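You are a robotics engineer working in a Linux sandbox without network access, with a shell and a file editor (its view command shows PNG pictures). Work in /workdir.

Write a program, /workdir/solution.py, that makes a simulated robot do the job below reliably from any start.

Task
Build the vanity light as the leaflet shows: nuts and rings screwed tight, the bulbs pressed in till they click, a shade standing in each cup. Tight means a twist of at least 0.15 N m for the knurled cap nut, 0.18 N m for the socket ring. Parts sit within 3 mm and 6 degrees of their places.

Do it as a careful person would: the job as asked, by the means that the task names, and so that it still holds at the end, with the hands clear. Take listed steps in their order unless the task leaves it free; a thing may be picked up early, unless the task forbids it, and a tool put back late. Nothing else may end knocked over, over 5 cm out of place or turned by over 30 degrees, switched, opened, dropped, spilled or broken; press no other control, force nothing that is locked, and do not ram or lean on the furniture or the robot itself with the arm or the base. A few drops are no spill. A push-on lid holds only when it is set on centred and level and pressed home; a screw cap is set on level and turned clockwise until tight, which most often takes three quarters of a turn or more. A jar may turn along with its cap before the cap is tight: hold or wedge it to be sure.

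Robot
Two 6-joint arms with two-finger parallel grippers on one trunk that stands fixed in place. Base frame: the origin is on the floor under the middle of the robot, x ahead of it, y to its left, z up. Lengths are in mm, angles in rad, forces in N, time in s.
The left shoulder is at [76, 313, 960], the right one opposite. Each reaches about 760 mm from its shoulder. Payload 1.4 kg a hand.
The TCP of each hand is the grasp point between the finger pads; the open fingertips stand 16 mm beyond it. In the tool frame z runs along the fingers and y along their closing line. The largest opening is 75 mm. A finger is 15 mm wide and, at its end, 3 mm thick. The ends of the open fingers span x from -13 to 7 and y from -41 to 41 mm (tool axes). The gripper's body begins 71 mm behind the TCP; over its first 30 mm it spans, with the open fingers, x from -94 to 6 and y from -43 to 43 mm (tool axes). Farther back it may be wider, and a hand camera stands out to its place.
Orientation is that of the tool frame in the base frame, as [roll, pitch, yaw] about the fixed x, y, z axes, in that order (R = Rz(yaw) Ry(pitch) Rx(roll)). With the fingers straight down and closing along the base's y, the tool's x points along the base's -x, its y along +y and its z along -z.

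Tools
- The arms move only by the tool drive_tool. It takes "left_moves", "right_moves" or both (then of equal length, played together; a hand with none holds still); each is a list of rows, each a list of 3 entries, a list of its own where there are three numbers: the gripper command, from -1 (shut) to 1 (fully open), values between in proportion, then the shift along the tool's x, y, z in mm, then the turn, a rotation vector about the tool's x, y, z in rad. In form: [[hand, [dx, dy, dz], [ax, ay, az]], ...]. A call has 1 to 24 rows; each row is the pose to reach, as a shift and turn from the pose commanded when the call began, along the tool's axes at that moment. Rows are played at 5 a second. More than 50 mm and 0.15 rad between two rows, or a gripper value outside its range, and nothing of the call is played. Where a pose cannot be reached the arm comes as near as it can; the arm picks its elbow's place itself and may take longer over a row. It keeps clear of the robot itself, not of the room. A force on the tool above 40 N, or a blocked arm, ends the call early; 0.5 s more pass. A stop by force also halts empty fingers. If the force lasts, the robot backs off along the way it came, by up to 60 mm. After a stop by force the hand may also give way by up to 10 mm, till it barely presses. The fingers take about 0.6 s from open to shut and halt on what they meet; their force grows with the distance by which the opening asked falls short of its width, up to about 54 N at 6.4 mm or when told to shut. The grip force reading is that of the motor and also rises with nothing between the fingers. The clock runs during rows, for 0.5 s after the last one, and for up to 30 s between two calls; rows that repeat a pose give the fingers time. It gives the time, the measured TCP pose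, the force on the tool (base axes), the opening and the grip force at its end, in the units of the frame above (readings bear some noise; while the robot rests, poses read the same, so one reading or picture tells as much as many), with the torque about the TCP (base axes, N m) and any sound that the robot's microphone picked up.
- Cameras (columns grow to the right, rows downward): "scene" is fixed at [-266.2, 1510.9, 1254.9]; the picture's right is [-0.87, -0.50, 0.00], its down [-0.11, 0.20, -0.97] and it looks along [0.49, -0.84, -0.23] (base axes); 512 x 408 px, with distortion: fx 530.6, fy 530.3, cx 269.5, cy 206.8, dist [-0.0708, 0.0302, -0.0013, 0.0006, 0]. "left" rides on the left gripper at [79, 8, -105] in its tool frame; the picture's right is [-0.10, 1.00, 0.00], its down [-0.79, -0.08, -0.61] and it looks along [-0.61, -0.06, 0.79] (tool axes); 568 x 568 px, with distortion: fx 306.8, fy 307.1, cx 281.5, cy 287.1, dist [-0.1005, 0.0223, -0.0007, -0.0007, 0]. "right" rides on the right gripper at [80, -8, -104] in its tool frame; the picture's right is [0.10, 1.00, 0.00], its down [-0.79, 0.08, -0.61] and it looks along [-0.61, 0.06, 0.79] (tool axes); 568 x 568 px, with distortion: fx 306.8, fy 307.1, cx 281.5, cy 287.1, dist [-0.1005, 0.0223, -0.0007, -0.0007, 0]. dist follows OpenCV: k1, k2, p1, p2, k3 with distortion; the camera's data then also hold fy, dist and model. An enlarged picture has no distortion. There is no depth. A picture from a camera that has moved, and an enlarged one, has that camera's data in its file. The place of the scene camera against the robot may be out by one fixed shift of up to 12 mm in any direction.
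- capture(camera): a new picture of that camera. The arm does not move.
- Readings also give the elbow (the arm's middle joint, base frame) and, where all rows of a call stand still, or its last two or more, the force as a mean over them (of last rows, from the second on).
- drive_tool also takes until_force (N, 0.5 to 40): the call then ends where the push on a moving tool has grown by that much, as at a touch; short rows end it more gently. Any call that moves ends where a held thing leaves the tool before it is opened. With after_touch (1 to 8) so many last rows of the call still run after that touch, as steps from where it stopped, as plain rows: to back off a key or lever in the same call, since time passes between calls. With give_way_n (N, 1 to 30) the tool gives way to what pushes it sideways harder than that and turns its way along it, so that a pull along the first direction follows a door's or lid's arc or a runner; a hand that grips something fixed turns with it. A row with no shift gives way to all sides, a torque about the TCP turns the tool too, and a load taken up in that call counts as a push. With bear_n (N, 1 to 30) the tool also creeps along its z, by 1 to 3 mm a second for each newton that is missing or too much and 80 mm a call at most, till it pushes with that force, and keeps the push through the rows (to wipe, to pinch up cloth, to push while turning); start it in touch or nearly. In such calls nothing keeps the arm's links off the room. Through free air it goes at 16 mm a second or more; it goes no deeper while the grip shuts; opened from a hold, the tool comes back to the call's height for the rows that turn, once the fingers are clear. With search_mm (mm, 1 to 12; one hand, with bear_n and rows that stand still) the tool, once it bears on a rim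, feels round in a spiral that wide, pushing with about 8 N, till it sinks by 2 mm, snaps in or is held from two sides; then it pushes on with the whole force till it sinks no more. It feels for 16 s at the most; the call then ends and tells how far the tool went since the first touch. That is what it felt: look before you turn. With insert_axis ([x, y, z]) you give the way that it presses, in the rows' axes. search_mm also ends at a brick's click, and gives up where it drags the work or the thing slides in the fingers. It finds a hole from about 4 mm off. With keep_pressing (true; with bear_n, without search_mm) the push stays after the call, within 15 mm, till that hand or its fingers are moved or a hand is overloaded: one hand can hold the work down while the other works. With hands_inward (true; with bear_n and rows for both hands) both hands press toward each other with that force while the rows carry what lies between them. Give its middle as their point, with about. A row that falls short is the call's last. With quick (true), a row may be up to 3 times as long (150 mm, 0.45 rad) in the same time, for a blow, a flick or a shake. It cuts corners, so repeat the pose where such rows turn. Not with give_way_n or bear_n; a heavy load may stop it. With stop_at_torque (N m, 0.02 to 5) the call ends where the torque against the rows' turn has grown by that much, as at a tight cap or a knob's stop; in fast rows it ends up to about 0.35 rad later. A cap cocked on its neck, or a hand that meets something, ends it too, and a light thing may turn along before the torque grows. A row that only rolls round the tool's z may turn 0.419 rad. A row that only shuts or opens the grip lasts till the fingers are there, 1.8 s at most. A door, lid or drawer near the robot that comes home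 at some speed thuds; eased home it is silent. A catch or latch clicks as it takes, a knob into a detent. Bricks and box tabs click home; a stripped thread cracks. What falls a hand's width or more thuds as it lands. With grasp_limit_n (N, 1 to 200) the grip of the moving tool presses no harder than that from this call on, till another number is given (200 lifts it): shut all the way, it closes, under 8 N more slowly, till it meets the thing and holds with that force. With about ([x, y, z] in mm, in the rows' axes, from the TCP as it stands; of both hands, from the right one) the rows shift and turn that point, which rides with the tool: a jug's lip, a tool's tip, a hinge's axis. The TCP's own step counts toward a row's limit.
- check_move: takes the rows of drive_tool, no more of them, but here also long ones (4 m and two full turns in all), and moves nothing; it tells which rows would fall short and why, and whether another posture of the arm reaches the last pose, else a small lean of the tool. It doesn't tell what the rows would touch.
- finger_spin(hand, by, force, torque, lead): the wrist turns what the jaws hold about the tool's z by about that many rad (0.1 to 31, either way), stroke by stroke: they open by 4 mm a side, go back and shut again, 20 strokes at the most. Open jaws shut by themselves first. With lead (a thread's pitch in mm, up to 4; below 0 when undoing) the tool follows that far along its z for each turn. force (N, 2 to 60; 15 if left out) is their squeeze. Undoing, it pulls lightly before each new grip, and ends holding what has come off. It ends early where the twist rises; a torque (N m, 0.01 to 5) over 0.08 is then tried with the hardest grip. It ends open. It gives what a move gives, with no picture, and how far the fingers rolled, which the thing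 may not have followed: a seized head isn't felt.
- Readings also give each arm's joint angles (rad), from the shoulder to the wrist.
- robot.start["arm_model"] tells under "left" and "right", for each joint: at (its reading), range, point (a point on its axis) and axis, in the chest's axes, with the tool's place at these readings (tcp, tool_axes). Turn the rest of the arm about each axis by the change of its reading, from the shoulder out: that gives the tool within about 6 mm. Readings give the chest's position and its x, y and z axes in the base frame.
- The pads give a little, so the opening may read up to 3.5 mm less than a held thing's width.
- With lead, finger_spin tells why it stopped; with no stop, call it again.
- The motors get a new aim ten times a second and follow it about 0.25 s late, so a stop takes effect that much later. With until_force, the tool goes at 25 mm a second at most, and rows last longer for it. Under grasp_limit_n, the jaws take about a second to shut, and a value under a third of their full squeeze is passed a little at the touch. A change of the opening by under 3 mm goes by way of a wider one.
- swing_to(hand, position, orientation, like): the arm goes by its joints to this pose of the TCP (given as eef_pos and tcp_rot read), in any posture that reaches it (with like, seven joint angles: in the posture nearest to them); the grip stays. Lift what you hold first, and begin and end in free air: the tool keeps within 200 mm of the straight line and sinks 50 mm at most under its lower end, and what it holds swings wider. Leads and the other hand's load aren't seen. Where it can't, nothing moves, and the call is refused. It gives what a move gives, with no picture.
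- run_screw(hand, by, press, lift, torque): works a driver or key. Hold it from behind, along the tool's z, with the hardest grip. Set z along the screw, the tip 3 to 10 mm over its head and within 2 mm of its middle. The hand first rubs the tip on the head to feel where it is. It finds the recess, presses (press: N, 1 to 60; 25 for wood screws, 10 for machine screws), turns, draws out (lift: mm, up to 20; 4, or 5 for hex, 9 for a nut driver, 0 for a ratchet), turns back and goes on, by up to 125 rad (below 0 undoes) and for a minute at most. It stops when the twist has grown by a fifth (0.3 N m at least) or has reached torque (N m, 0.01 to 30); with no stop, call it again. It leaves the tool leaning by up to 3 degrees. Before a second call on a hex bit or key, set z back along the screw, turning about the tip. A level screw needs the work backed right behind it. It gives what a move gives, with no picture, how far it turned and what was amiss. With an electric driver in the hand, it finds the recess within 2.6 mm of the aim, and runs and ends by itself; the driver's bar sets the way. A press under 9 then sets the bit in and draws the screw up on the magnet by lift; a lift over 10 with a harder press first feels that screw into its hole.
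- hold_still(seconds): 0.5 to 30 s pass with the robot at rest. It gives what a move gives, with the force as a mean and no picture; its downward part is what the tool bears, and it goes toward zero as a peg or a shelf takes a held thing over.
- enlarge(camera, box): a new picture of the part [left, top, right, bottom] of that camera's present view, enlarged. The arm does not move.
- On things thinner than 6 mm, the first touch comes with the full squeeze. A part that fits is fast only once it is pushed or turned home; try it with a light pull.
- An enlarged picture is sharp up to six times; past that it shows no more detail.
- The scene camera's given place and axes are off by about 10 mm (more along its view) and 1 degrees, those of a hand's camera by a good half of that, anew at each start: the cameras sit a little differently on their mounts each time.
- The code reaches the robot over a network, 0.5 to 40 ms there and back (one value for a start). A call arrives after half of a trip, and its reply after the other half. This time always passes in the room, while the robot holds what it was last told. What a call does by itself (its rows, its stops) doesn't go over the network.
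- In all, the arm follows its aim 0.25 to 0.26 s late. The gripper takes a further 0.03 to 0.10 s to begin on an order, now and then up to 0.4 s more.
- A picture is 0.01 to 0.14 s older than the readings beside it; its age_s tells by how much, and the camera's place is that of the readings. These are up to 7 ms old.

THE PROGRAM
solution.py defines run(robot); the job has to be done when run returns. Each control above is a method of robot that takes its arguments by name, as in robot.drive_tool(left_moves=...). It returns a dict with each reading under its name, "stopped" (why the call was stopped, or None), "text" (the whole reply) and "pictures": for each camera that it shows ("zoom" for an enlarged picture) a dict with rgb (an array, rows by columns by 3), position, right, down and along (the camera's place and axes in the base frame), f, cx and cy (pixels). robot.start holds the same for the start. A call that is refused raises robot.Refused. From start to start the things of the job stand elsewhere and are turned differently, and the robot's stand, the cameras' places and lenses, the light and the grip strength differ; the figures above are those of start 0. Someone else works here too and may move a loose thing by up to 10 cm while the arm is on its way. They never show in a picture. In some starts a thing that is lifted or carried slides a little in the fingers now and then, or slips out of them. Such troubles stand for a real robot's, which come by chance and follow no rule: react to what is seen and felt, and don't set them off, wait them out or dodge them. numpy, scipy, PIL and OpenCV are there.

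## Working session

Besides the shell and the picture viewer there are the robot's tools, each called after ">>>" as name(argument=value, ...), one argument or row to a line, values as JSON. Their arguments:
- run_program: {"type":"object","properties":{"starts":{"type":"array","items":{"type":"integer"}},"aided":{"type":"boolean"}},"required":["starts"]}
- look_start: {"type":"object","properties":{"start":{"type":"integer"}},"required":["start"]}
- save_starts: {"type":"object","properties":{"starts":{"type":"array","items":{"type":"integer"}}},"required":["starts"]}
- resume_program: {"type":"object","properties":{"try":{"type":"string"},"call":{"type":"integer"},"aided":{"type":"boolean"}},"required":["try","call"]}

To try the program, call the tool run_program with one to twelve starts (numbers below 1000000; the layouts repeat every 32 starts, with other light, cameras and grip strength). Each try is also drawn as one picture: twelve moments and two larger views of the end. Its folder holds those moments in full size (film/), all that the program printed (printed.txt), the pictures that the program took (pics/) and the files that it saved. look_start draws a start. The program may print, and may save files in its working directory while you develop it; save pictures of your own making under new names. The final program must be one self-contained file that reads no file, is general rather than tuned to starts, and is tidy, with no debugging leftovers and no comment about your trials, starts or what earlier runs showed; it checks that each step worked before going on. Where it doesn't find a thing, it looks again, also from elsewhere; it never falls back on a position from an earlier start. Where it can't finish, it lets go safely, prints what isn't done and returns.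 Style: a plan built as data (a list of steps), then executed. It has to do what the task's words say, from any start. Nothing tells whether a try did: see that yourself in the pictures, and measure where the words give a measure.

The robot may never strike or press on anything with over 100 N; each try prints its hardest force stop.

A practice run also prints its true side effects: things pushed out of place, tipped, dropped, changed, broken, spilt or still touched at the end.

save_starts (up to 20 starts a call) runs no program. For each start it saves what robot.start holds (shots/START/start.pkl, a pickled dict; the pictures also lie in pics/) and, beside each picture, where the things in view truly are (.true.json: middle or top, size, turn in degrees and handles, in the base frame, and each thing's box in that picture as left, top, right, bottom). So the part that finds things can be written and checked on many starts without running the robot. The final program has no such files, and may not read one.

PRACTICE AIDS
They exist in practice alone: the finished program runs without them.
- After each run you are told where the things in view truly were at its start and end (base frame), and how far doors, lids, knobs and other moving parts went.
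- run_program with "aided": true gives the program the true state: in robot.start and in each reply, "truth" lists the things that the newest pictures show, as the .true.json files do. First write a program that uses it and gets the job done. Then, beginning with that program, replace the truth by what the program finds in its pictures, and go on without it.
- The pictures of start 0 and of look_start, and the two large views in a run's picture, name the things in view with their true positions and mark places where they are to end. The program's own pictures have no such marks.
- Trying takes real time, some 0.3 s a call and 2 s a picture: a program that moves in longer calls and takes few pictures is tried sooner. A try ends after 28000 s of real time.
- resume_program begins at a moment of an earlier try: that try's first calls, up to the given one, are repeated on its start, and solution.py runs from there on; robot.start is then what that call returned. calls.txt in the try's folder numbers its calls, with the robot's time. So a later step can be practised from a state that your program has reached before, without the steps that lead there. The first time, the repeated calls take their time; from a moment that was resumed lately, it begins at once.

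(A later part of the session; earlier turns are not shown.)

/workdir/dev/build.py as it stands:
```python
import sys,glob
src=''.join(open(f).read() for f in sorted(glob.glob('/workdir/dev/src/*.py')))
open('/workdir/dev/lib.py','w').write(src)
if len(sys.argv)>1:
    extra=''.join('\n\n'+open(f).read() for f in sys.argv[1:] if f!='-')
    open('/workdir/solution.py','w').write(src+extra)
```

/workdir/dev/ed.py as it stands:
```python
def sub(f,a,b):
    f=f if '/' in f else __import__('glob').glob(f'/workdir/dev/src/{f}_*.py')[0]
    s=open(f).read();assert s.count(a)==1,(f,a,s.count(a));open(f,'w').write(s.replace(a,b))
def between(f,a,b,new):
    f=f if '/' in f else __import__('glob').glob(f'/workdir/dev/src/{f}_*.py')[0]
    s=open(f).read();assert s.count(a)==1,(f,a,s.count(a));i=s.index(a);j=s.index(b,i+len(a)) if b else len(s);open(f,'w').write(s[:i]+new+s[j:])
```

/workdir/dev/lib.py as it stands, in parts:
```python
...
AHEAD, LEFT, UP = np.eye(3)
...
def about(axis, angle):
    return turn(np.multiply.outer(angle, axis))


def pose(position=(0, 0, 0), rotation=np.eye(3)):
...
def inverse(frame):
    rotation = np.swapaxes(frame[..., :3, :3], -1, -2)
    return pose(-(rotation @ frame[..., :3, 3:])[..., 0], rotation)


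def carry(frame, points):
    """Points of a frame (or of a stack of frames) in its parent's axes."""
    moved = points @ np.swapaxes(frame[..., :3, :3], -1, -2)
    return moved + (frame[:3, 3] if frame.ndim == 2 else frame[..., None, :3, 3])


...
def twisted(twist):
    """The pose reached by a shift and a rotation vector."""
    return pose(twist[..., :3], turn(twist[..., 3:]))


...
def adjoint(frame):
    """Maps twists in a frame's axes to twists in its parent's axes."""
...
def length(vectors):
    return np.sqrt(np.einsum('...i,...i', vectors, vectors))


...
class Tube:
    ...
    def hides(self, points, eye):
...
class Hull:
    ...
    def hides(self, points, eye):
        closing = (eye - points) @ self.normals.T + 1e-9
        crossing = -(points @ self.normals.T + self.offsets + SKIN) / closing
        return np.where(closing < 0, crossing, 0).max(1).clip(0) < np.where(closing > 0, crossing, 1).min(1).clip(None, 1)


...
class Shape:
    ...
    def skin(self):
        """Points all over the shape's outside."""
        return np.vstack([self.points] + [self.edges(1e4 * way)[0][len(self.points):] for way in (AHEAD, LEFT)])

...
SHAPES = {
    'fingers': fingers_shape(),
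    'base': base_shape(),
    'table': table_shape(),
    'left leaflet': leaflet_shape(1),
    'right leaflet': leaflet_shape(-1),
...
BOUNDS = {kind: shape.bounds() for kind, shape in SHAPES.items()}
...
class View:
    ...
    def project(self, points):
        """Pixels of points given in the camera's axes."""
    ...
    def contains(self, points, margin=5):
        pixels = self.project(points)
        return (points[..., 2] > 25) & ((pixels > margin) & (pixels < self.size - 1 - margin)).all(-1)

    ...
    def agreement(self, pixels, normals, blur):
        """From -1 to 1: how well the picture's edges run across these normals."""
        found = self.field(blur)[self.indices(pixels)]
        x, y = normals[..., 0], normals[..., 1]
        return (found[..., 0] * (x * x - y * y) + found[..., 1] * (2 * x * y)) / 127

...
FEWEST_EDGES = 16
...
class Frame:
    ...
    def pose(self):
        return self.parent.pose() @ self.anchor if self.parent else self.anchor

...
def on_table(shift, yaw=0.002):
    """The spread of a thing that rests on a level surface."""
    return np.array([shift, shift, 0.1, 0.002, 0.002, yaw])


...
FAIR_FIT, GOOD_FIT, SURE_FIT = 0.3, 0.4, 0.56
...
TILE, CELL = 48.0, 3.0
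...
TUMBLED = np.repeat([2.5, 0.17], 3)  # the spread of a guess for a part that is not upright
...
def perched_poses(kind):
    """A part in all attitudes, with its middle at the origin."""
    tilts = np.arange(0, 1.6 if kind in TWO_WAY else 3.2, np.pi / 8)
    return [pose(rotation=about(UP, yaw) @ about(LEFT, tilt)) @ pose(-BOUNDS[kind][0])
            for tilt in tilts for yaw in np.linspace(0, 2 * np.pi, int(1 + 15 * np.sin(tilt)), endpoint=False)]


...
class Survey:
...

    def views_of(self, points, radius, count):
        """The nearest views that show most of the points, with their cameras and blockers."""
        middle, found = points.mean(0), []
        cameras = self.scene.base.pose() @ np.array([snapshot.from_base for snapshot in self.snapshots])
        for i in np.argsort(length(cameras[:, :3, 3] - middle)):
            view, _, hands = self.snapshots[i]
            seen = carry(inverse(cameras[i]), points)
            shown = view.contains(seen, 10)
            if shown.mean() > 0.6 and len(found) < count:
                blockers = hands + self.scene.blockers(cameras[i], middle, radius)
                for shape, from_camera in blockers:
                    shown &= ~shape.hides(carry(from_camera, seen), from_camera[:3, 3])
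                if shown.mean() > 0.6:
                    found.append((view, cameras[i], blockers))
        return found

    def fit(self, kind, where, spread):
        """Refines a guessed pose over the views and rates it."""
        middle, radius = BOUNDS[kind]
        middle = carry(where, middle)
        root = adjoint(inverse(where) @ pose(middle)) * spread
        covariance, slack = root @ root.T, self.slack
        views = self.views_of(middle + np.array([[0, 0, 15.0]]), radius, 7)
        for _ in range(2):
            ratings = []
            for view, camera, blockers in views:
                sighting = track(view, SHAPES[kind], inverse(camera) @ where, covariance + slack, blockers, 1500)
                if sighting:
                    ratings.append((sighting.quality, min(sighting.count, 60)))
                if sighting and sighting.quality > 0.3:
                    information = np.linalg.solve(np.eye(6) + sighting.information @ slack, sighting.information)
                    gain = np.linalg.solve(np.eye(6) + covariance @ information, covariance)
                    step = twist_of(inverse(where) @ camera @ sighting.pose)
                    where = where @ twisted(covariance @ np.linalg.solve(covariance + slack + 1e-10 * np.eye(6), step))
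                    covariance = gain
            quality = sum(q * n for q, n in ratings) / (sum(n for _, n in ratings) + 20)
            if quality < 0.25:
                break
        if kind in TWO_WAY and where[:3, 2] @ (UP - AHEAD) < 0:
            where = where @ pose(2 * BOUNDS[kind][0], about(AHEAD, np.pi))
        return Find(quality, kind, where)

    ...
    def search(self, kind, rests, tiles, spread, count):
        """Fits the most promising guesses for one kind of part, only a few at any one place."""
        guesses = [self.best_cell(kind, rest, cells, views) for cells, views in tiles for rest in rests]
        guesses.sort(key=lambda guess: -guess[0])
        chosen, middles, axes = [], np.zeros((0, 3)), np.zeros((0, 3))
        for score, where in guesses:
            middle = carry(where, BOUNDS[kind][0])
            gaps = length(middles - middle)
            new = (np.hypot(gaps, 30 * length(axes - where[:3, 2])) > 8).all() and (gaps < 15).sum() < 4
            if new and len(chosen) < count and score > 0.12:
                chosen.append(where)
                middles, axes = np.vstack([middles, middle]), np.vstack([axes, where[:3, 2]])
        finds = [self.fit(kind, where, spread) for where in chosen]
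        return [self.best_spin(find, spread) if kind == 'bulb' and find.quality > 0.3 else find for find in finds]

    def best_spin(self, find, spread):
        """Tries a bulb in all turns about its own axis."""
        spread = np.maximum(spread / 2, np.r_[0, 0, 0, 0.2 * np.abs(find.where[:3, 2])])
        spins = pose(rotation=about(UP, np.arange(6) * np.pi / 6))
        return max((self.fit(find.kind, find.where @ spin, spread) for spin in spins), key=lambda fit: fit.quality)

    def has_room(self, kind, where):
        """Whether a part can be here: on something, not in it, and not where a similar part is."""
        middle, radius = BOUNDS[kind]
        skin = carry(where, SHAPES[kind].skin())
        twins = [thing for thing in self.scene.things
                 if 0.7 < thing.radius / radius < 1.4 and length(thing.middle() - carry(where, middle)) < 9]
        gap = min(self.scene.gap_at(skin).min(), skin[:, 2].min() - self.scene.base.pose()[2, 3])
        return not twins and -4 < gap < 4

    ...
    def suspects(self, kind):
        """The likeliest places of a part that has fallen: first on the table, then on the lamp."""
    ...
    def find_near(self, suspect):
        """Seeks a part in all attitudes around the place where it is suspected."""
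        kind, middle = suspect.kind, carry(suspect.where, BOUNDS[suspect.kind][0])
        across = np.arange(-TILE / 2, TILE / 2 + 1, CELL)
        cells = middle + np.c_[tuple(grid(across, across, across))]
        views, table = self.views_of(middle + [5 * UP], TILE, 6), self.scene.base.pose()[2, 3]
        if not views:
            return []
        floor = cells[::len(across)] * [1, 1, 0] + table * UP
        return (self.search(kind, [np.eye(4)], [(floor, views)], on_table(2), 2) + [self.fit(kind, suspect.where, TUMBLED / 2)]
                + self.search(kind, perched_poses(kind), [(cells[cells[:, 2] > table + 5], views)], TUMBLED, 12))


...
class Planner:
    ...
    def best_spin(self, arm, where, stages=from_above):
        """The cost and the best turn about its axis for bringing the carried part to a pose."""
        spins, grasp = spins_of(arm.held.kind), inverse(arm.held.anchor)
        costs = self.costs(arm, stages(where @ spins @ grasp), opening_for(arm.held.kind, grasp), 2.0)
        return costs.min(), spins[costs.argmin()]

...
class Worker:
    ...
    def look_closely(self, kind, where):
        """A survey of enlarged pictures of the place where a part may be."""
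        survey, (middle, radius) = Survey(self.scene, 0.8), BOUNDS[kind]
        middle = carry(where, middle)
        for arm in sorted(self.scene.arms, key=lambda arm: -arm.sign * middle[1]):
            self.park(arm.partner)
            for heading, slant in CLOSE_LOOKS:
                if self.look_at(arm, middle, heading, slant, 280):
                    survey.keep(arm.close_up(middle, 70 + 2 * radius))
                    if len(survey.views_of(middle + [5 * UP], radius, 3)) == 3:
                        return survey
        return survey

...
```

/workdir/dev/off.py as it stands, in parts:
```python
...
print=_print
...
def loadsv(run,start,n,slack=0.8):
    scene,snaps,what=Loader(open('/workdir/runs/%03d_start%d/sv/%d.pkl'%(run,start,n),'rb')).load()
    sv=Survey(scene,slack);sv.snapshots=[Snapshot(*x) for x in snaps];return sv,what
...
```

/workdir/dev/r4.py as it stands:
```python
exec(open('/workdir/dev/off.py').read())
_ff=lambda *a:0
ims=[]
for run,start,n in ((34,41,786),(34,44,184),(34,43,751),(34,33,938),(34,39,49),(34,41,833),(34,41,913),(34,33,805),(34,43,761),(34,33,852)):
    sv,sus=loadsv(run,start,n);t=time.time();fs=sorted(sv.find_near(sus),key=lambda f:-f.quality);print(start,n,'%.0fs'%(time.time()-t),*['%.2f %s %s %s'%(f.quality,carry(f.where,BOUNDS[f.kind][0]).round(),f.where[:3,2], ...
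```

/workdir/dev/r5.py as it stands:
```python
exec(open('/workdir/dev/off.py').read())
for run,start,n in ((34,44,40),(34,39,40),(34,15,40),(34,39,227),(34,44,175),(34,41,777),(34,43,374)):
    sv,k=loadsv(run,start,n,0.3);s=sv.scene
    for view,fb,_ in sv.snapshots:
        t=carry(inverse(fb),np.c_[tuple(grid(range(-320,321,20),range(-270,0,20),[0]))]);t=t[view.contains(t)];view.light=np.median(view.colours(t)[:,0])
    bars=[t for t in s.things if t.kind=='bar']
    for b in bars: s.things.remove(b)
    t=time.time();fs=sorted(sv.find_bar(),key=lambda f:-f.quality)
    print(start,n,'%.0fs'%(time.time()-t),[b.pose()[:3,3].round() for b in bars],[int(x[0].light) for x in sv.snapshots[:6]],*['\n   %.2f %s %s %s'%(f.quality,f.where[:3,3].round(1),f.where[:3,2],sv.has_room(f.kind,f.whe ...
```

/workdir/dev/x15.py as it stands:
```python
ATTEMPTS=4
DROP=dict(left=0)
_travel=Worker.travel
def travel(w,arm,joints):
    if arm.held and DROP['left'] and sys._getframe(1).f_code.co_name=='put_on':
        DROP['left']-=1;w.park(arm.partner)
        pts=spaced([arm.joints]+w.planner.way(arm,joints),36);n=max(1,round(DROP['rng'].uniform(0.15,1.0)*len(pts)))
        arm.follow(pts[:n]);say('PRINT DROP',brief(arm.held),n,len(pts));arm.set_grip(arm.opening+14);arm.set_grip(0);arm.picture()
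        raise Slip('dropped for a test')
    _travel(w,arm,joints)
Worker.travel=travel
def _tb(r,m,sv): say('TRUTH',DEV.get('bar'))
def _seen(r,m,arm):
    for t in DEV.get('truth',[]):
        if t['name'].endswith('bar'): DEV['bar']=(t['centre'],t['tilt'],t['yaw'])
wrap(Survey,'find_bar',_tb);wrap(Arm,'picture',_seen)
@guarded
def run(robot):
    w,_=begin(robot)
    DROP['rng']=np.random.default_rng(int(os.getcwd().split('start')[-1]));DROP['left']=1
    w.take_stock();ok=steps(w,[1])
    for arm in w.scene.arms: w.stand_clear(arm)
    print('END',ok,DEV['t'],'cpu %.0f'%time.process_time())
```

View /workdir/view/m.png

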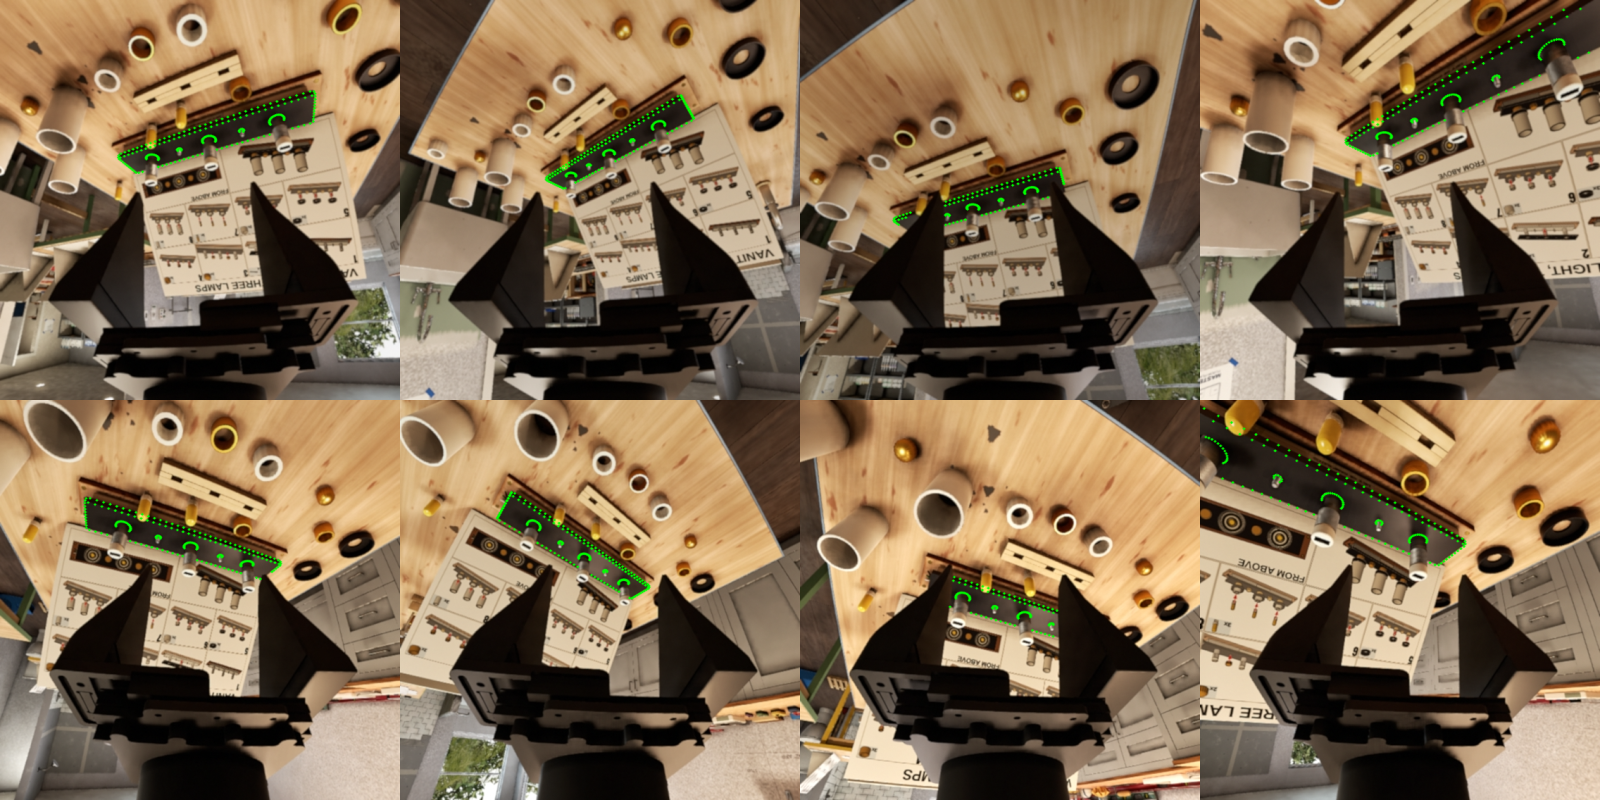

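```bash
cd /workdir/dev; cat > _e.py <<'E'
from ed import *
between('g','    def views_of(self, points','        for _ in range(2):\n            ratings','''    def views_of(self, points, radius, count, share=0.6):
        """The nearest views that show a share of the points, with their cameras and blockers."""
        middle, found = points.mean(0), []
        cameras = self.scene.base.pose() @ np.array([snapshot.from_base for snapshot in self.snapshots]).reshape(-1, 4, 4)
        for i in np.argsort(length(cameras[:, :3, 3] - middle)):
            view, _, hands = self.snapshots[i]
            seen = carry(inverse(cameras[i]), points)
            shown = view.contains(seen, 10)
            if shown.mean() > share and len(found) < count:
                blockers = hands + self.scene.blockers(cameras[i], middle, radius)
                for shape, from_camera in blockers:
                    shown &= ~shape.hides(carry(from_camera, seen), from_camera[:3, 3])
                if shown.mean() > share:
                    found.append((view, cameras[i], blockers))
        return found

    def views_of_part(self, kind, where, count):
        return self.views_of(carry(where, SHAPES[kind].skin()[::5]) + 3 * UP, BOUNDS[kind][1] + 10, count, 0.45)

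    def polish(self, kind, where, root, views):
        """Tries ever closer poses around a guess in all views at once; `root` spans how far off it may be."""
        for step in (1, 0.7, 0.5, 0.3):
            twists = step * self.scene.random.normal(size=(300, 6)) @ root.T * [1, 1, 1, 1, 1, kind == 'bar']
            trials, merit = np.vstack([[where], where @ twisted(twists)]), np.zeros(301)
            for view, camera, blockers in views:
                outline = view.outline(SHAPES[kind], inverse(camera) @ where, blockers)
                if len(outline.points) >= FEWEST_EDGES:
                    few = slice(None, None, len(outline.points) // 60 + 1)
                    pixels = view.project(carry(inverse(camera) @ trials, outline.points[few]))
                    merit += view.agreement(pixels, outline.normals[few], max(1, step * np.median(length(outline.motion[:, :3])) * 1.5)).mean(1)
            where = trials[merit.argmax()]
        return where

    def fit(self, kind, where, spread):
        """Refines a guessed pose over the views and rates it."""
        root = adjoint(inverse(where) @ pose(carry(where, BOUNDS[kind][0]))) * spread
        covariance, slack, views = root @ root.T, self.slack, self.views_of_part(kind, where, 7)
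        if spread[3] > 0.05:
            where, covariance = self.polish(kind, where, root, views), covariance / 6
''')
sub('g',"        views, table = self.views_of(middle + [5 * UP], TILE, 6), self","        views, table = self.views_of_part(kind, suspect.where, 6), self")
sub('g',"[self.fit(kind, suspect.where, TUMBLED / 2)]\n                + self.search(kind, perched_poses(kind), [(cells[cells[:, 2] > table + 5], views)], TUMBLED, 12))",
 "self.search(kind, perched_poses(kind), [(cells[cells[:, 2] > table + 5], views)], TUMBLED, 12)\n                + [self.refine(kind, suspect.where, TUMBLED)])")
sub('g','''        finds = [self.fit(kind, where, spread) for where in chosen]
        return [self.best_spin(find, spread) if kind == 'bulb' and find.quality > 0.3 else find for find in finds]
''','''        return [self.refine(kind, where, spread) for where in chosen]
''')
between('g','    def best_spin(self, find, spread):','    def has_room','''    def refine(self, kind, where, spread):
        """Like `fit`, but a promising bulb is also tried in all turns about its own axis."""
        find = self.fit(kind, where, spread)
        if kind != 'bulb' or find.quality < FAIR_FIT:
            return find
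        spread = np.maximum(np.minimum(spread / 2, [9, 9, 9, 0.04, 0.04, 0.04]), np.r_[0, 0, 0, 0.2 * np.abs(find.where[:3, 2])])
        spins = pose(rotation=about(UP, np.arange(6) * np.pi / 6))
        return max((self.fit(kind, find.where @ spin, spread, False) for spin in spins), key=lambda fit: fit.quality)

''')
sub('g','    def fit(self, kind, where, spread):','    def fit(self, kind, where, spread, rough=True):')
sub('g','        if spread[3] > 0.05:','        if rough and spread[3] > 0.05:')
sub('i','len(survey.views_of(middle + [5 * UP], radius, 3)) == 3','len(survey.views_of_part(kind, where, 3)) == 3')
E
python3 _e.py; python3 build.py; cd tmp; python3 ../r4.py | cut -c1-120 & python3 ../r5.py > r5.txt; wait; grep -A1 '^[0-9]' r5.txt | tail -11; cat ../r3.py
```

```text
41 786 4s 0.65 [524. -83. 749.] [ 0.15 -0.99  0.01] True 0.45 [524. -83. 749.] [ 0.11 -0.99  0.13] True
44 184 1s 0.47 [ 471. -140.  755.] [-0.87  0.49  0.02] True 0.46 [ 474. -142.  751.] [-0.87  0.49  0.03] True
43 751 4s 0.44 [ 458.   16.  768.] [-0.92 -0.01  0.4 ] True 0.44 [ 458.   16.  768.] [-0.92 -0.01  0.4 ] True
33 938 5s 0.40 [ 441.  195.  767.] [-0.87  0.    0.5 ] True 0.40 [ 441.  195.  768.] [-0.87 -0.    0.5 ] True
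39 49 4s 0.54 [ 523. -103.  767.] [ 0.01  0.01  1.  ] True 0.54 [ 523. -102.  767.] [ 0.01  0.    1.  ] True
41 833 3s 0.48 [523. -83. 749.] [ 0.07 -0.98  0.17] True 0.28 [553. -47. 747.] [-0.15 -0.96  0.22] False
41 913 4s 0.54 [523. -83. 748.] [ 0.16 -0.99  0.  ] True 0.30 [525. -83. 746.] [ 0.04 -0.99  0.11] True
33 805 3s 0.34 [ 528.   86.  770.] [ 0.96 -0.    0.28] True 0.29 [ 527.  117.  772.] [ 0.96 -0.    0.28] True
43 761 5s 0.25 [ 468. -159.  763.] [-0.96 -0.01 -0.26] False 0.18 [ 447. -151.  784.] [ 0.96  0.01  0.28] False
33 852 5s 0.32 [ 393.  104.  750.] [-0.86  0.   -0.52] False 0.24 [ 400.   66.  803.] [ 0.74  0.    0.68] False
39 227 6s [] [196, 194, 171, 176, 197, 182] 
   0.56 [583.7 -81.7 769.7] [ 0. -0.  1.] True 
--
44 175 8s [array([537., -30., 770.])] [177, 158, 147, 164, 153, 150] 
   0.61 [537.6 -29.7 769.5] [-0. -0.  1.] True 
--
41 777 8s [array([583., -32., 770.])] [233, 224, 226, 231, 216, 244] 
   0.64 [582.3 -32.5 769.8] [-0.  0.  1.] True 
--
43 374 7s [array([ 500., -124.,  770.])] [242, 233, 218, 238, 253, 212] 
   0.66 [ 500.1 -123.8  769.4] [-0. -0.  1.] True 
exec(open('/workdir/dev/off.py').read())
import glob
for f in ['/workdir/runs/032_start11/sv/124.pkl','/workdir/runs/032_start11/sv/162.pkl']:
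    s,sn,missing=Loader(open(f,'rb')).load()
    sv=Survey(s);sv.snapshots=[Snapshot(*x) for x in sn];b=s.base.pose()[:3,3];t0=time.process_time()
    for t in list(s.loose()):
        s.things.remove(t);q=sv.fit(t.kind,t.pose(),resting_spread(t.kind,t.pose(),2));s.things.append(t);print('%s%.2f'%(t.kind[:3],q.quality),end=' ')
    print()
    for q in Survey.suspects.__closure__[2].cell_contents(sv,'nut') if 0 else sv.suspects('nut'): print('%.2f'%q.quality,(carry(q.where,BOUNDS['nut'][0])-b).round(1),q.where[:3,2].round(2),time.process_time()-t0)
```

```bash
cd /workdir/dev; cat > _e.py <<'E'
from ed import *
between('g','        return (self.search(kind, [np.eye(4)], [(floor','def is_upright','''        finds = self.search(kind, perched_poses(kind), [(cells[cells[:, 2] > table + 5], views)], TUMBLED, 12)
        finds = sorted(finds, key=lambda find: -find.quality)[:3] + [suspect]
        return (self.search(kind, [np.eye(4)], [(floor, views)], on_table(2), 2)
                + finds[:-1] + [self.refine(kind, find.where, TUMBLED / 2) for find in finds])


''')
E
python3 _e.py; python3 build.py; cat > r7.py <<'E'
exec(open('/workdir/dev/off.py').read())
_ff=lambda *a:0
C={'a':[(41,(524,-83,749),(777,824,871,904,951)),(44,(474,-142,751),(175,222))],'b':[(43,(458,16,768),(374,419,551)),(33,(441,195,767),(437,595))]}[sys.argv[1]]
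for start,true,ns in C:
  for n in ns:
    sv,k=loadsv(34,start,n,.3);t=time.process_time();out=[]
    for f in sv.suspects(k):
        d=length(carry(f.where,BOUNDS[k][0])-true);out.append('%.2f/%d'%(f.quality,d))
        if d<22: break
    print(start,n,k,out,'%.0fs'%(time.process_time()-t))
E
cd tmp; python3 ../r7.py a & python3 ../r7.py b > r5.txt; wait; cat r5.txt
```

```text
41 777 bulb ['0.44/1'] 15s
41 824 bulb ['0.44/1'] 16s
41 871 bulb [] 34s
41 904 bulb ['0.34/9'] 11s
41 951 bulb ['0.44/1'] 13s
44 175 nut ['0.47/2'] 11s
44 222 nut ['0.50/2'] 11s
43 374 cup ['0.42/0'] 86s
43 419 cup ['0.38/0'] 81s
43 551 cup ['0.39/0'] 74s
33 437 cup ['0.37/230', '0.34/1'] 76s
33 595 cup [] 83s
```

```bash
cd /workdir/dev; python3 build.py harness.py x15.py
```

```text
(no output)
```

>>> run_program(
  starts=[71,78,64,73,66,68,69,76],
  aided=true,
)

```text
start 71: the program ran to its end; ended at 308 s after 173 calls; force stops 0; side effects: none; picture: runs/036_start71/film.png
truly, at the start (base frame, mm): cover bar middle [362.0, -94.0, 744.0], turned -91.0 degrees; stem sleeve middle [488.0, 120.0, 750.0], turned 16.0 degrees; shade cup middle [483.0, 199.0, 748.0], turned -75.0 degrees; opal shade middle [437.0, -401.0, 782.0], turned -23.0 degrees; stem sleeve middle [538.0, -11.0, 750.0], turned 102.0 degrees; shade cup middle [585.0, 182.0, 748.0], turned 116.0 degrees; opal shade middle [539.0, -348.0, 782.0], turned -103.0 degrees; stem sleeve middle [429.0, -103.0, 750.0], turned -87.0 degrees; shade cup middle [752.0, 201.0, 748.0], turned 22.0 degrees; opal shade middle [452.0, -250.0, 782.0], turned -102.0 degrees; knurled cap nut middle [437.0, 64.0, 749.0], turned -51.0 degrees; knurled cap nut middle [428.0, -312.0, 749.0], turned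 -113.0 degrees; socket ring middle [433.0, -41.0, 753.0], turned -102.0 degrees; capsule bulb middle [549.0, -166.0, 766.0], turned -112.0 degrees; socket ring middle [352.0, -341.0, 753.0], turned -35.0 degrees; capsule bulb middle [530.0, -102.0, 766.0], turned -112.0 degrees
truly, at the end (base frame, mm): cover bar middle [590.0, -80.0, 774.0], turned -90.0 degrees; stem sleeve middle [488.0, 120.0, 750.0], turned 16.0 degrees; shade cup middle [483.0, 199.0, 748.0], turned -75.0 degrees; opal shade middle [437.0, -401.0, 782.0], turned -23.0 degrees; stem sleeve middle [538.0, -11.0, 750.0], turned 102.0 degrees; shade cup middle [585.0, 182.0, 748.0], turned 116.0 degrees; opal shade middle [539.0, -348.0, 782.0], turned -103.0 degrees; stem sleeve middle [429.0, -103.0, 750.0], turned -87.0 degrees; shade cup middle [752.0, 201.0, 748.0], turned 22.0 degrees; opal shade middle [452.0, -250.0, 782.0], turned -102.0 degrees; knurled cap nut middle [437.0, 64.0, 749.0], turned -51.0 degrees; knurled cap nut middle [428.0, -312.0, 749.0], turned -113.0 degrees; socket ring middle [433.0, -41.0, 753.0], turned -102.0 degrees; capsule bulb middle [549.0, -166.0, 766.0], turned -112.0 degrees; socket ring middle [352.0, -341.0, 753.0], turned -35.0 degrees; capsule bulb middle [530.0, -102.0, 766.0], turned -112.0 degrees
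put on the bar at +0 mm: dropped for a test
END True 308.3 cpu 70

start 78: the program ran to its end; ended at 852 s after 414 calls; force stops 0; side effects: none; picture: runs/036_start78/film.png
truly, at the start (base frame, mm): cover bar middle [424.0, -3.0, 744.0], turned -90.0 degrees; stem sleeve middle [566.0, 180.0, 750.0], turned 12.0 degrees; shade cup middle [414.0, 260.0, 748.0], turned 41.0 degrees; opal shade middle [544.0, -197.0, 782.0], turned -22.0 degrees; stem sleeve middle [492.0, -124.0, 750.0], turned -36.0 degrees; shade cup middle [633.0, 252.0, 748.0], turned 169.0 degrees; opal shade middle [770.0, -302.0, 782.0], turned 87.0 degrees; stem sleeve middle [496.0, 73.0, 750.0], turned -99.0 degrees; shade cup middle [741.0, 241.0, 748.0], turned 120.0 degrees; opal shade middle [635.0, -258.0, 782.0], turned -13.0 degrees; knurled cap nut middle [490.0, 293.0, 749.0], turned -106.0 degrees; knurled cap nut middle [480.0, -260.0, 749.0], turned -109.0 degrees; socket ring middle [571.0, -333.0, 753.0], turned 11.0 degrees; capsule bulb middle [497.0, -49.0, 766.0], turned 142.0 degrees; socket ring middle [537.0, -279.0, 753.0], turned -13.0 degrees; capsule bulb middle [444.0, -329.0, 766.0], turned 115.0 degrees
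truly, at the end (base frame, mm): cover bar middle [640.0, -29.0, 774.0], turned -90.0 degrees; stem sleeve middle [566.0, 180.0, 750.0], turned 12.0 degrees; shade cup middle [414.0, 260.0, 748.0], turned 41.0 degrees; opal shade middle [545.0, -197.0, 782.0], turned -21.0 degrees; stem sleeve middle [493.0, -124.0, 750.0], turned -37.0 degrees; shade cup middle [633.0, 252.0, 748.0], turned 169.0 degrees; opal shade middle [770.0, -302.0, 782.0], turned 87.0 degrees; stem sleeve middle [497.0, 73.0, 750.0], turned -99.0 degrees; shade cup middle [741.0, 241.0, 748.0], turned 120.0 degrees; opal shade middle [635.0, -258.0, 782.0], turned -13.0 degrees; knurled cap nut middle [490.0, 293.0, 749.0], turned -106.0 degrees; knurled cap nut middle [480.0, -260.0, 749.0], turned -109.0 degrees; socket ring middle [571.0, -333.0, 753.0], turned 11.0 degrees; capsule bulb middle [540.0, -157.0, 748.0], turned -102.0 degrees; socket ring middle [537.0, -279.0, 753.0], turned -13.0 degrees; capsule bulb middle [444.0, -329.0, 766.0], turned 115.0 degrees
put on the bar at +0 mm: the left hand lost its hold
put on the bar at +0 mm: dropped for a test
END True 852.1 cpu 345

start 64: the program ran to its end; ended at 464 s after 261 calls; force stops 0; side effects: none; picture: runs/036_start64/film.png
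truly, at the start (base frame, mm): cover bar middle [380.0, 45.0, 744.0], turned -90.0 degrees; stem sleeve middle [364.0, 270.0, 750.0], turned -100.0 degrees; shade cup middle [435.0, 274.0, 748.0], turned -89.0 degrees; opal shade middle [520.0, -196.0, 782.0], turned -145.0 degrees; stem sleeve middle [461.0, 131.0, 750.0], turned -12.0 degrees; shade cup middle [561.0, 300.0, 748.0], turned 107.0 degrees; opal shade middle [383.0, -212.0, 782.0], turned 157.0 degrees; stem sleeve middle [522.0, 231.0, 750.0], turned 3.0 degrees; shade cup middle [727.0, 310.0, 748.0], turned -179.0 degrees; opal shade middle [490.0, -286.0, 782.0], turned 73.0 degrees; knurled cap nut middle [447.0, 49.0, 749.0], turned -113.0 degrees; knurled cap nut middle [394.0, -282.0, 749.0], turned -144.0 degrees; socket ring middle [608.0, -263.0, 753.0], turned 114.0 degrees; capsule bulb middle [548.0, -29.0, 766.0], turned -46.0 degrees; socket ring middle [487.0, -93.0, 753.0], turned -99.0 degrees; capsule bulb middle [474.0, -24.0, 766.0], turned 168.0 degrees
truly, at the end (base frame, mm): cover bar middle [654.0, 7.0, 766.0], turned -90.0 degrees; stem sleeve middle [364.0, 270.0, 750.0], turned -100.0 degrees; shade cup middle [435.0, 274.0, 748.0], turned -89.0 degrees; opal shade middle [520.0, -196.0, 782.0], turned -145.0 degrees; stem sleeve middle [461.0, 131.0, 750.0], turned -12.0 degrees; shade cup middle [561.0, 300.0, 748.0], turned 107.0 degrees; opal shade middle [383.0, -212.0, 782.0], turned 157.0 degrees; stem sleeve middle [522.0, 231.0, 750.0], turned 3.0 degrees; shade cup middle [727.0, 310.0, 748.0], turned -179.0 degrees; opal shade middle [490.0, -286.0, 782.0], turned 73.0 degrees; knurled cap nut middle [447.0, 49.0, 749.0], turned -113.0 degrees; knurled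 cap nut middle [394.0, -282.0, 749.0], turned -144.0 degrees; socket ring middle [608.0, -263.0, 753.0], turned 114.0 degrees; capsule bulb middle [548.0, -29.0, 766.0], turned -46.0 degrees; socket ring middle [487.0, -93.0, 753.0], turned -99.0 degrees; capsule bulb middle [474.0, -24.0, 766.0], turned 168.0 degrees
put on the bar at +0 mm: dropped for a test
put on the bar at +0 mm: no bar is in sight
put on the bar at +0 mm: the left arm was stopped: stopped in row 5 (left hand): the arm was blocked (hand on something outside); the commanded pose is now the measured one
put on the bar at +0 mm: the left arm was stopped: stopped in row 9 (left hand): the arm was blocked (hand on something outside); the commanded pose is now the measured one
stand clear: the left arm was stopped: stopped in row 9 (left hand): the arm was blocked (hand on something outside); the commanded pose is now the measured one
stand clear: the left arm was stopped: stopped in row 9 (left hand): the arm was blocked (hand on something outside); the commanded pose is now the measured one
stand clear: the left arm was stopped: stopped in row 9 (left hand): the arm was blocked (hand on something outside); the commanded pose is now the measured one
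END False 464.5 cpu 100

start 73: the program ran to its end; ended at 670 s after 343 calls; force stops 0; side effects: none; picture: runs/036_start73/film.png
truly, at the start (base frame, mm): cover bar middle [369.0, -19.0, 744.0], turned -88.0 degrees; stem sleeve middle [362.0, 201.0, 750.0], turned 179.0 degrees; shade cup middle [435.0, 238.0, 748.0], turned 87.0 degrees; opal shade middle [489.0, -228.0, 782.0], turned -6.0 degrees; stem sleeve middle [454.0, 146.0, 750.0], turned -116.0 degrees; shade cup middle [523.0, 249.0, 748.0], turned -82.0 degrees; opal shade middle [536.0, -304.0, 782.0], turned 120.0 degrees; stem sleeve middle [447.0, -51.0, 750.0], turned -29.0 degrees; shade cup middle [627.0, 245.0, 748.0], turned 92.0 degrees; opal shade middle [613.0, -264.0, 782.0], turned -86.0 degrees; knurled cap nut middle [433.0, 13.0, 749.0], turned 116.0 degrees; knurled cap nut middle [680.0, -300.0, 749.0], turned -47.0 degrees; socket ring middle [458.0, -308.0, 753.0], turned 3.0 degrees; capsule bulb middle [456.0, 64.0, 766.0], turned -91.0 degrees; socket ring middle [463.0, -155.0, 753.0], turned 8.0 degrees; capsule bulb middle [614.0, 179.0, 766.0], turned -80.0 degrees
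truly, at the end (base frame, mm): cover bar middle [590.0, -31.0, 774.0], turned -90.0 degrees; stem sleeve middle [362.0, 201.0, 750.0], turned 179.0 degrees; shade cup middle [435.0, 238.0, 748.0], turned 87.0 degrees; opal shade middle [489.0, -228.0, 782.0], turned -6.0 degrees; stem sleeve middle [454.0, 146.0, 750.0], turned -116.0 degrees; shade cup middle [523.0, 249.0, 748.0], turned -82.0 degrees; opal shade middle [536.0, -304.0, 782.0], turned 120.0 degrees; stem sleeve middle [446.0, -51.0, 750.0], turned -29.0 degrees; shade cup middle [627.0, 245.0, 748.0], turned 92.0 degrees; opal shade middle [613.0, -264.0, 782.0], turned -86.0 degrees; knurled cap nut middle [433.0, 13.0, 749.0], turned 116.0 degrees; knurled cap nut middle [680.0, -300.0, 749.0], turned -47.0 degrees; socket ring middle [458.0, -308.0, 753.0], turned 3.0 degrees; capsule bulb middle [417.0, 87.0, 748.0], turned 77.0 degrees; socket ring middle [470.0, -153.0, 753.0], turned 5.0 degrees; capsule bulb middle [614.0, 179.0, 766.0], turned -80.0 degrees
put on the bar at +0 mm: the bar is not where it should be
put on the bar at +0 mm: dropped for a test
END True 669.5 cpu 217

start 66: the program ran to its end; ended at 420 s after 214 calls; force stops 0; side effects: none; picture: runs/036_start66/film.png
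truly, at the start (base frame, mm): cover bar middle [311.0, -72.0, 744.0], turned -90.0 degrees; stem sleeve middle [464.0, 122.0, 750.0], turned -61.0 degrees; shade cup middle [336.0, 181.0, 748.0], turned -73.0 degrees; opal shade middle [354.0, -361.0, 782.0], turned 110.0 degrees; stem sleeve middle [423.0, 180.0, 750.0], turned 51.0 degrees; shade cup middle [490.0, 229.0, 748.0], turned 176.0 degrees; opal shade middle [405.0, -282.0, 782.0], turned 171.0 degrees; stem sleeve middle [397.0, -34.0, 750.0], turned -32.0 degrees; shade cup middle [557.0, 145.0, 748.0], turned -96.0 degrees; opal shade middle [692.0, -353.0, 782.0], turned 151.0 degrees; knurled cap nut middle [379.0, 59.0, 749.0], turned 126.0 degrees; knurled cap nut middle [510.0, -293.0, 749.0], turned 124.0 degrees; socket ring middle [455.0, -187.0, 753.0], turned 102.0 degrees; capsule bulb middle [344.0, -298.0, 766.0], turned -115.0 degrees; socket ring middle [390.0, -199.0, 753.0], turned -172.0 degrees; capsule bulb middle [297.0, -300.0, 766.0], turned -137.0 degrees
truly, at the end (base frame, mm): cover bar middle [540.0, -81.0, 774.0], turned -90.0 degrees; stem sleeve middle [464.0, 122.0, 750.0], turned -61.0 degrees; shade cup middle [336.0, 181.0, 748.0], turned -73.0 degrees; opal shade middle [354.0, -361.0, 782.0], turned 110.0 degrees; stem sleeve middle [423.0, 180.0, 750.0], turned 51.0 degrees; shade cup middle [490.0, 229.0, 748.0], turned 176.0 degrees; opal shade middle [405.0, -282.0, 782.0], turned 171.0 degrees; stem sleeve middle [397.0, -34.0, 750.0], turned -32.0 degrees; shade cup middle [557.0, 145.0, 748.0], turned -96.0 degrees; opal shade middle [692.0, -353.0, 782.0], turned 151.0 degrees; knurled cap nut middle [379.0, 59.0, 749.0], turned 126.0 degrees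; knurled cap nut middle [510.0, -293.0, 749.0], turned 124.0 degrees; socket ring middle [447.0, -186.0, 753.0], turned 99.0 degrees; capsule bulb middle [344.0, -298.0, 766.0], turned -115.0 degrees; socket ring middle [367.0, -194.0, 753.0], turned -180.0 degrees; capsule bulb middle [297.0, -300.0, 766.0], turned -137.0 degrees
put on the bar at +0 mm: dropped for a test
END True 419.9 cpu 155

start 68: the program ran to its end; ended at 446 s after 211 calls; force stops 0; side effects: none; picture: runs/036_start68/film.png
truly, at the start (base frame, mm): cover bar middle [328.0, -80.0, 744.0], turned -90.0 degrees; stem sleeve middle [399.0, 144.0, 750.0], turned -128.0 degrees; shade cup middle [321.0, 211.0, 748.0], turned -86.0 degrees; opal shade middle [421.0, -349.0, 782.0], turned 131.0 degrees; stem sleeve middle [412.0, 45.0, 750.0], turned 160.0 degrees; shade cup middle [455.0, 210.0, 748.0], turned -91.0 degrees; opal shade middle [501.0, -326.0, 782.0], turned -1.0 degrees; stem sleeve middle [342.0, 139.0, 750.0], turned -11.0 degrees; shade cup middle [561.0, 164.0, 748.0], turned -91.0 degrees; opal shade middle [697.0, -382.0, 782.0], turned 169.0 degrees; knurled cap nut middle [628.0, 177.0, 749.0], turned 168.0 degrees; knurled cap nut middle [347.0, -315.0, 749.0], turned 80.0 degrees; socket ring middle [437.0, -199.0, 753.0], turned -118.0 degrees; capsule bulb middle [561.0, -294.0, 766.0], turned 16.0 degrees; socket ring middle [340.0, -379.0, 753.0], turned -149.0 degrees; capsule bulb middle [410.0, -253.0, 766.0], turned 179.0 degrees
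truly, at the end (base frame, mm): cover bar middle [540.0, -81.0, 774.0], turned -90.0 degrees; stem sleeve middle [399.0, 144.0, 750.0], turned -128.0 degrees; shade cup middle [321.0, 211.0, 748.0], turned -86.0 degrees; opal shade middle [421.0, -349.0, 782.0], turned 131.0 degrees; stem sleeve middle [412.0, 45.0, 750.0], turned 160.0 degrees; shade cup middle [455.0, 210.0, 748.0], turned -91.0 degrees; opal shade middle [501.0, -326.0, 782.0], turned -1.0 degrees; stem sleeve middle [342.0, 139.0, 750.0], turned -11.0 degrees; shade cup middle [561.0, 164.0, 748.0], turned -91.0 degrees; opal shade middle [697.0, -382.0, 782.0], turned 169.0 degrees; knurled cap nut middle [628.0, 177.0, 749.0], turned 168.0 degrees; knurled cap nut middle [347.0, -315.0, 749.0], turned 80.0 degrees; socket ring middle [440.0, -198.0, 753.0], turned -118.0 degrees; capsule bulb middle [561.0, -294.0, 766.0], turned 16.0 degrees; socket ring middle [340.0, -379.0, 753.0], turned -149.0 degrees; capsule bulb middle [382.0, -256.0, 748.0], turned 98.0 degrees
put on the bar at +0 mm: dropped for a test
END True 446.4 cpu 160

start 69: the program ran to its end; ended at 323 s after 166 calls; force stops 0; side effects: none; picture: runs/036_start69/film.png
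truly, at the start (base frame, mm): cover bar middle [328.0, -30.0, 744.0], turned -90.0 degrees; stem sleeve middle [340.0, 243.0, 750.0], turned 60.0 degrees; shade cup middle [407.0, 77.0, 748.0], turned 93.0 degrees; opal shade middle [372.0, -275.0, 782.0], turned 19.0 degrees; stem sleeve middle [398.0, 3.0, 750.0], turned 137.0 degrees; shade cup middle [466.0, 178.0, 748.0], turned -87.0 degrees; opal shade middle [504.0, -279.0, 782.0], turned 21.0 degrees; stem sleeve middle [527.0, 251.0, 750.0], turned -5.0 degrees; shade cup middle [741.0, 267.0, 748.0], turned -19.0 degrees; opal shade middle [585.0, -287.0, 782.0], turned 158.0 degrees; knurled cap nut middle [404.0, 179.0, 749.0], turned -76.0 degrees; knurled cap nut middle [694.0, -311.0, 749.0], turned -24.0 degrees; socket ring middle [461.0, -186.0, 753.0], turned -155.0 degrees; capsule bulb middle [495.0, -133.0, 766.0], turned 144.0 degrees; socket ring middle [413.0, -124.0, 753.0], turned 53.0 degrees; capsule bulb middle [492.0, -43.0, 766.0], turned 60.0 degrees
truly, at the end (base frame, mm): cover bar middle [539.0, -31.0, 774.0], turned -90.0 degrees; stem sleeve middle [340.0, 243.0, 750.0], turned 60.0 degrees; shade cup middle [407.0, 77.0, 748.0], turned 93.0 degrees; opal shade middle [372.0, -275.0, 782.0], turned 19.0 degrees; stem sleeve middle [398.0, 3.0, 750.0], turned 137.0 degrees; shade cup middle [466.0, 178.0, 748.0], turned -87.0 degrees; opal shade middle [504.0, -279.0, 782.0], turned 21.0 degrees; stem sleeve middle [527.0, 251.0, 750.0], turned -5.0 degrees; shade cup middle [741.0, 267.0, 748.0], turned -19.0 degrees; opal shade middle [585.0, -287.0, 782.0], turned 158.0 degrees; knurled cap nut middle [404.0, 179.0, 749.0], turned -76.0 degrees; knurled cap nut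 middle [694.0, -311.0, 749.0], turned -24.0 degrees; socket ring middle [489.0, -186.0, 753.0], turned -148.0 degrees; capsule bulb middle [495.0, -133.0, 766.0], turned 144.0 degrees; socket ring middle [391.0, -124.0, 753.0], turned 44.0 degrees; capsule bulb middle [495.0, -63.0, 748.0], turned -8.0 degrees
put on the bar at +0 mm: dropped for a test
END True 323.3 cpu 110

start 76: the program ran to its end; ended at 556 s after 268 calls; force stops 0; side effects: none; picture: runs/036_start76/film.png
truly, at the start (base frame, mm): cover bar middle [309.0, -40.0, 744.0], turned -89.0 degrees; stem sleeve middle [676.0, 221.0, 750.0], turned -105.0 degrees; shade cup middle [377.0, 246.0, 748.0], turned -51.0 degrees; opal shade middle [377.0, -289.0, 782.0], turned 173.0 degrees; stem sleeve middle [472.0, 82.0, 750.0], turned -23.0 degrees; shade cup middle [478.0, 236.0, 748.0], turned 114.0 degrees; opal shade middle [449.0, -164.0, 782.0], turned -9.0 degrees; stem sleeve middle [343.0, 164.0, 750.0], turned -76.0 degrees; shade cup middle [575.0, 248.0, 748.0], turned -98.0 degrees; opal shade middle [511.0, -298.0, 782.0], turned 178.0 degrees; knurled cap nut middle [475.0, 161.0, 749.0], turned -67.0 degrees; knurled cap nut middle [371.0, 55.0, 749.0], turned 69.0 degrees; socket ring middle [696.0, -296.0, 753.0], turned -134.0 degrees; capsule bulb middle [584.0, -16.0, 766.0], turned -170.0 degrees; socket ring middle [406.0, 113.0, 753.0], turned -117.0 degrees; capsule bulb middle [436.0, -243.0, 766.0], turned 160.0 degrees
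truly, at the end (base frame, mm): cover bar middle [540.0, -31.0, 774.0], turned -90.0 degrees; stem sleeve middle [676.0, 221.0, 750.0], turned -105.0 degrees; shade cup middle [377.0, 246.0, 748.0], turned -51.0 degrees; opal shade middle [377.0, -289.0, 782.0], turned 173.0 degrees; stem sleeve middle [425.0, 77.0, 750.0], turned -18.0 degrees; shade cup middle [478.0, 236.0, 748.0], turned 114.0 degrees; opal shade middle [390.0, -167.0, 765.0], turned -80.0 degrees; stem sleeve middle [343.0, 164.0, 750.0], turned -76.0 degrees; shade cup middle [575.0, 248.0, 748.0], turned -98.0 degrees; opal shade middle [511.0, -298.0, 782.0], turned 178.0 degrees; knurled cap nut middle [475.0, 161.0, 749.0], turned -67.0 degrees; knurled cap nut middle [371.0, 55.0, 749.0], turned 69.0 degrees; socket ring middle [696.0, -296.0, 753.0], turned -134.0 degrees; capsule bulb middle [584.0, -16.0, 766.0], turned -170.0 degrees; socket ring middle [390.0, 111.0, 753.0], turned -117.0 degrees; capsule bulb middle [436.0, -243.0, 766.0], turned 160.0 degrees
put on the bar at +0 mm: dropped for a test
END True 555.9 cpu 191
```

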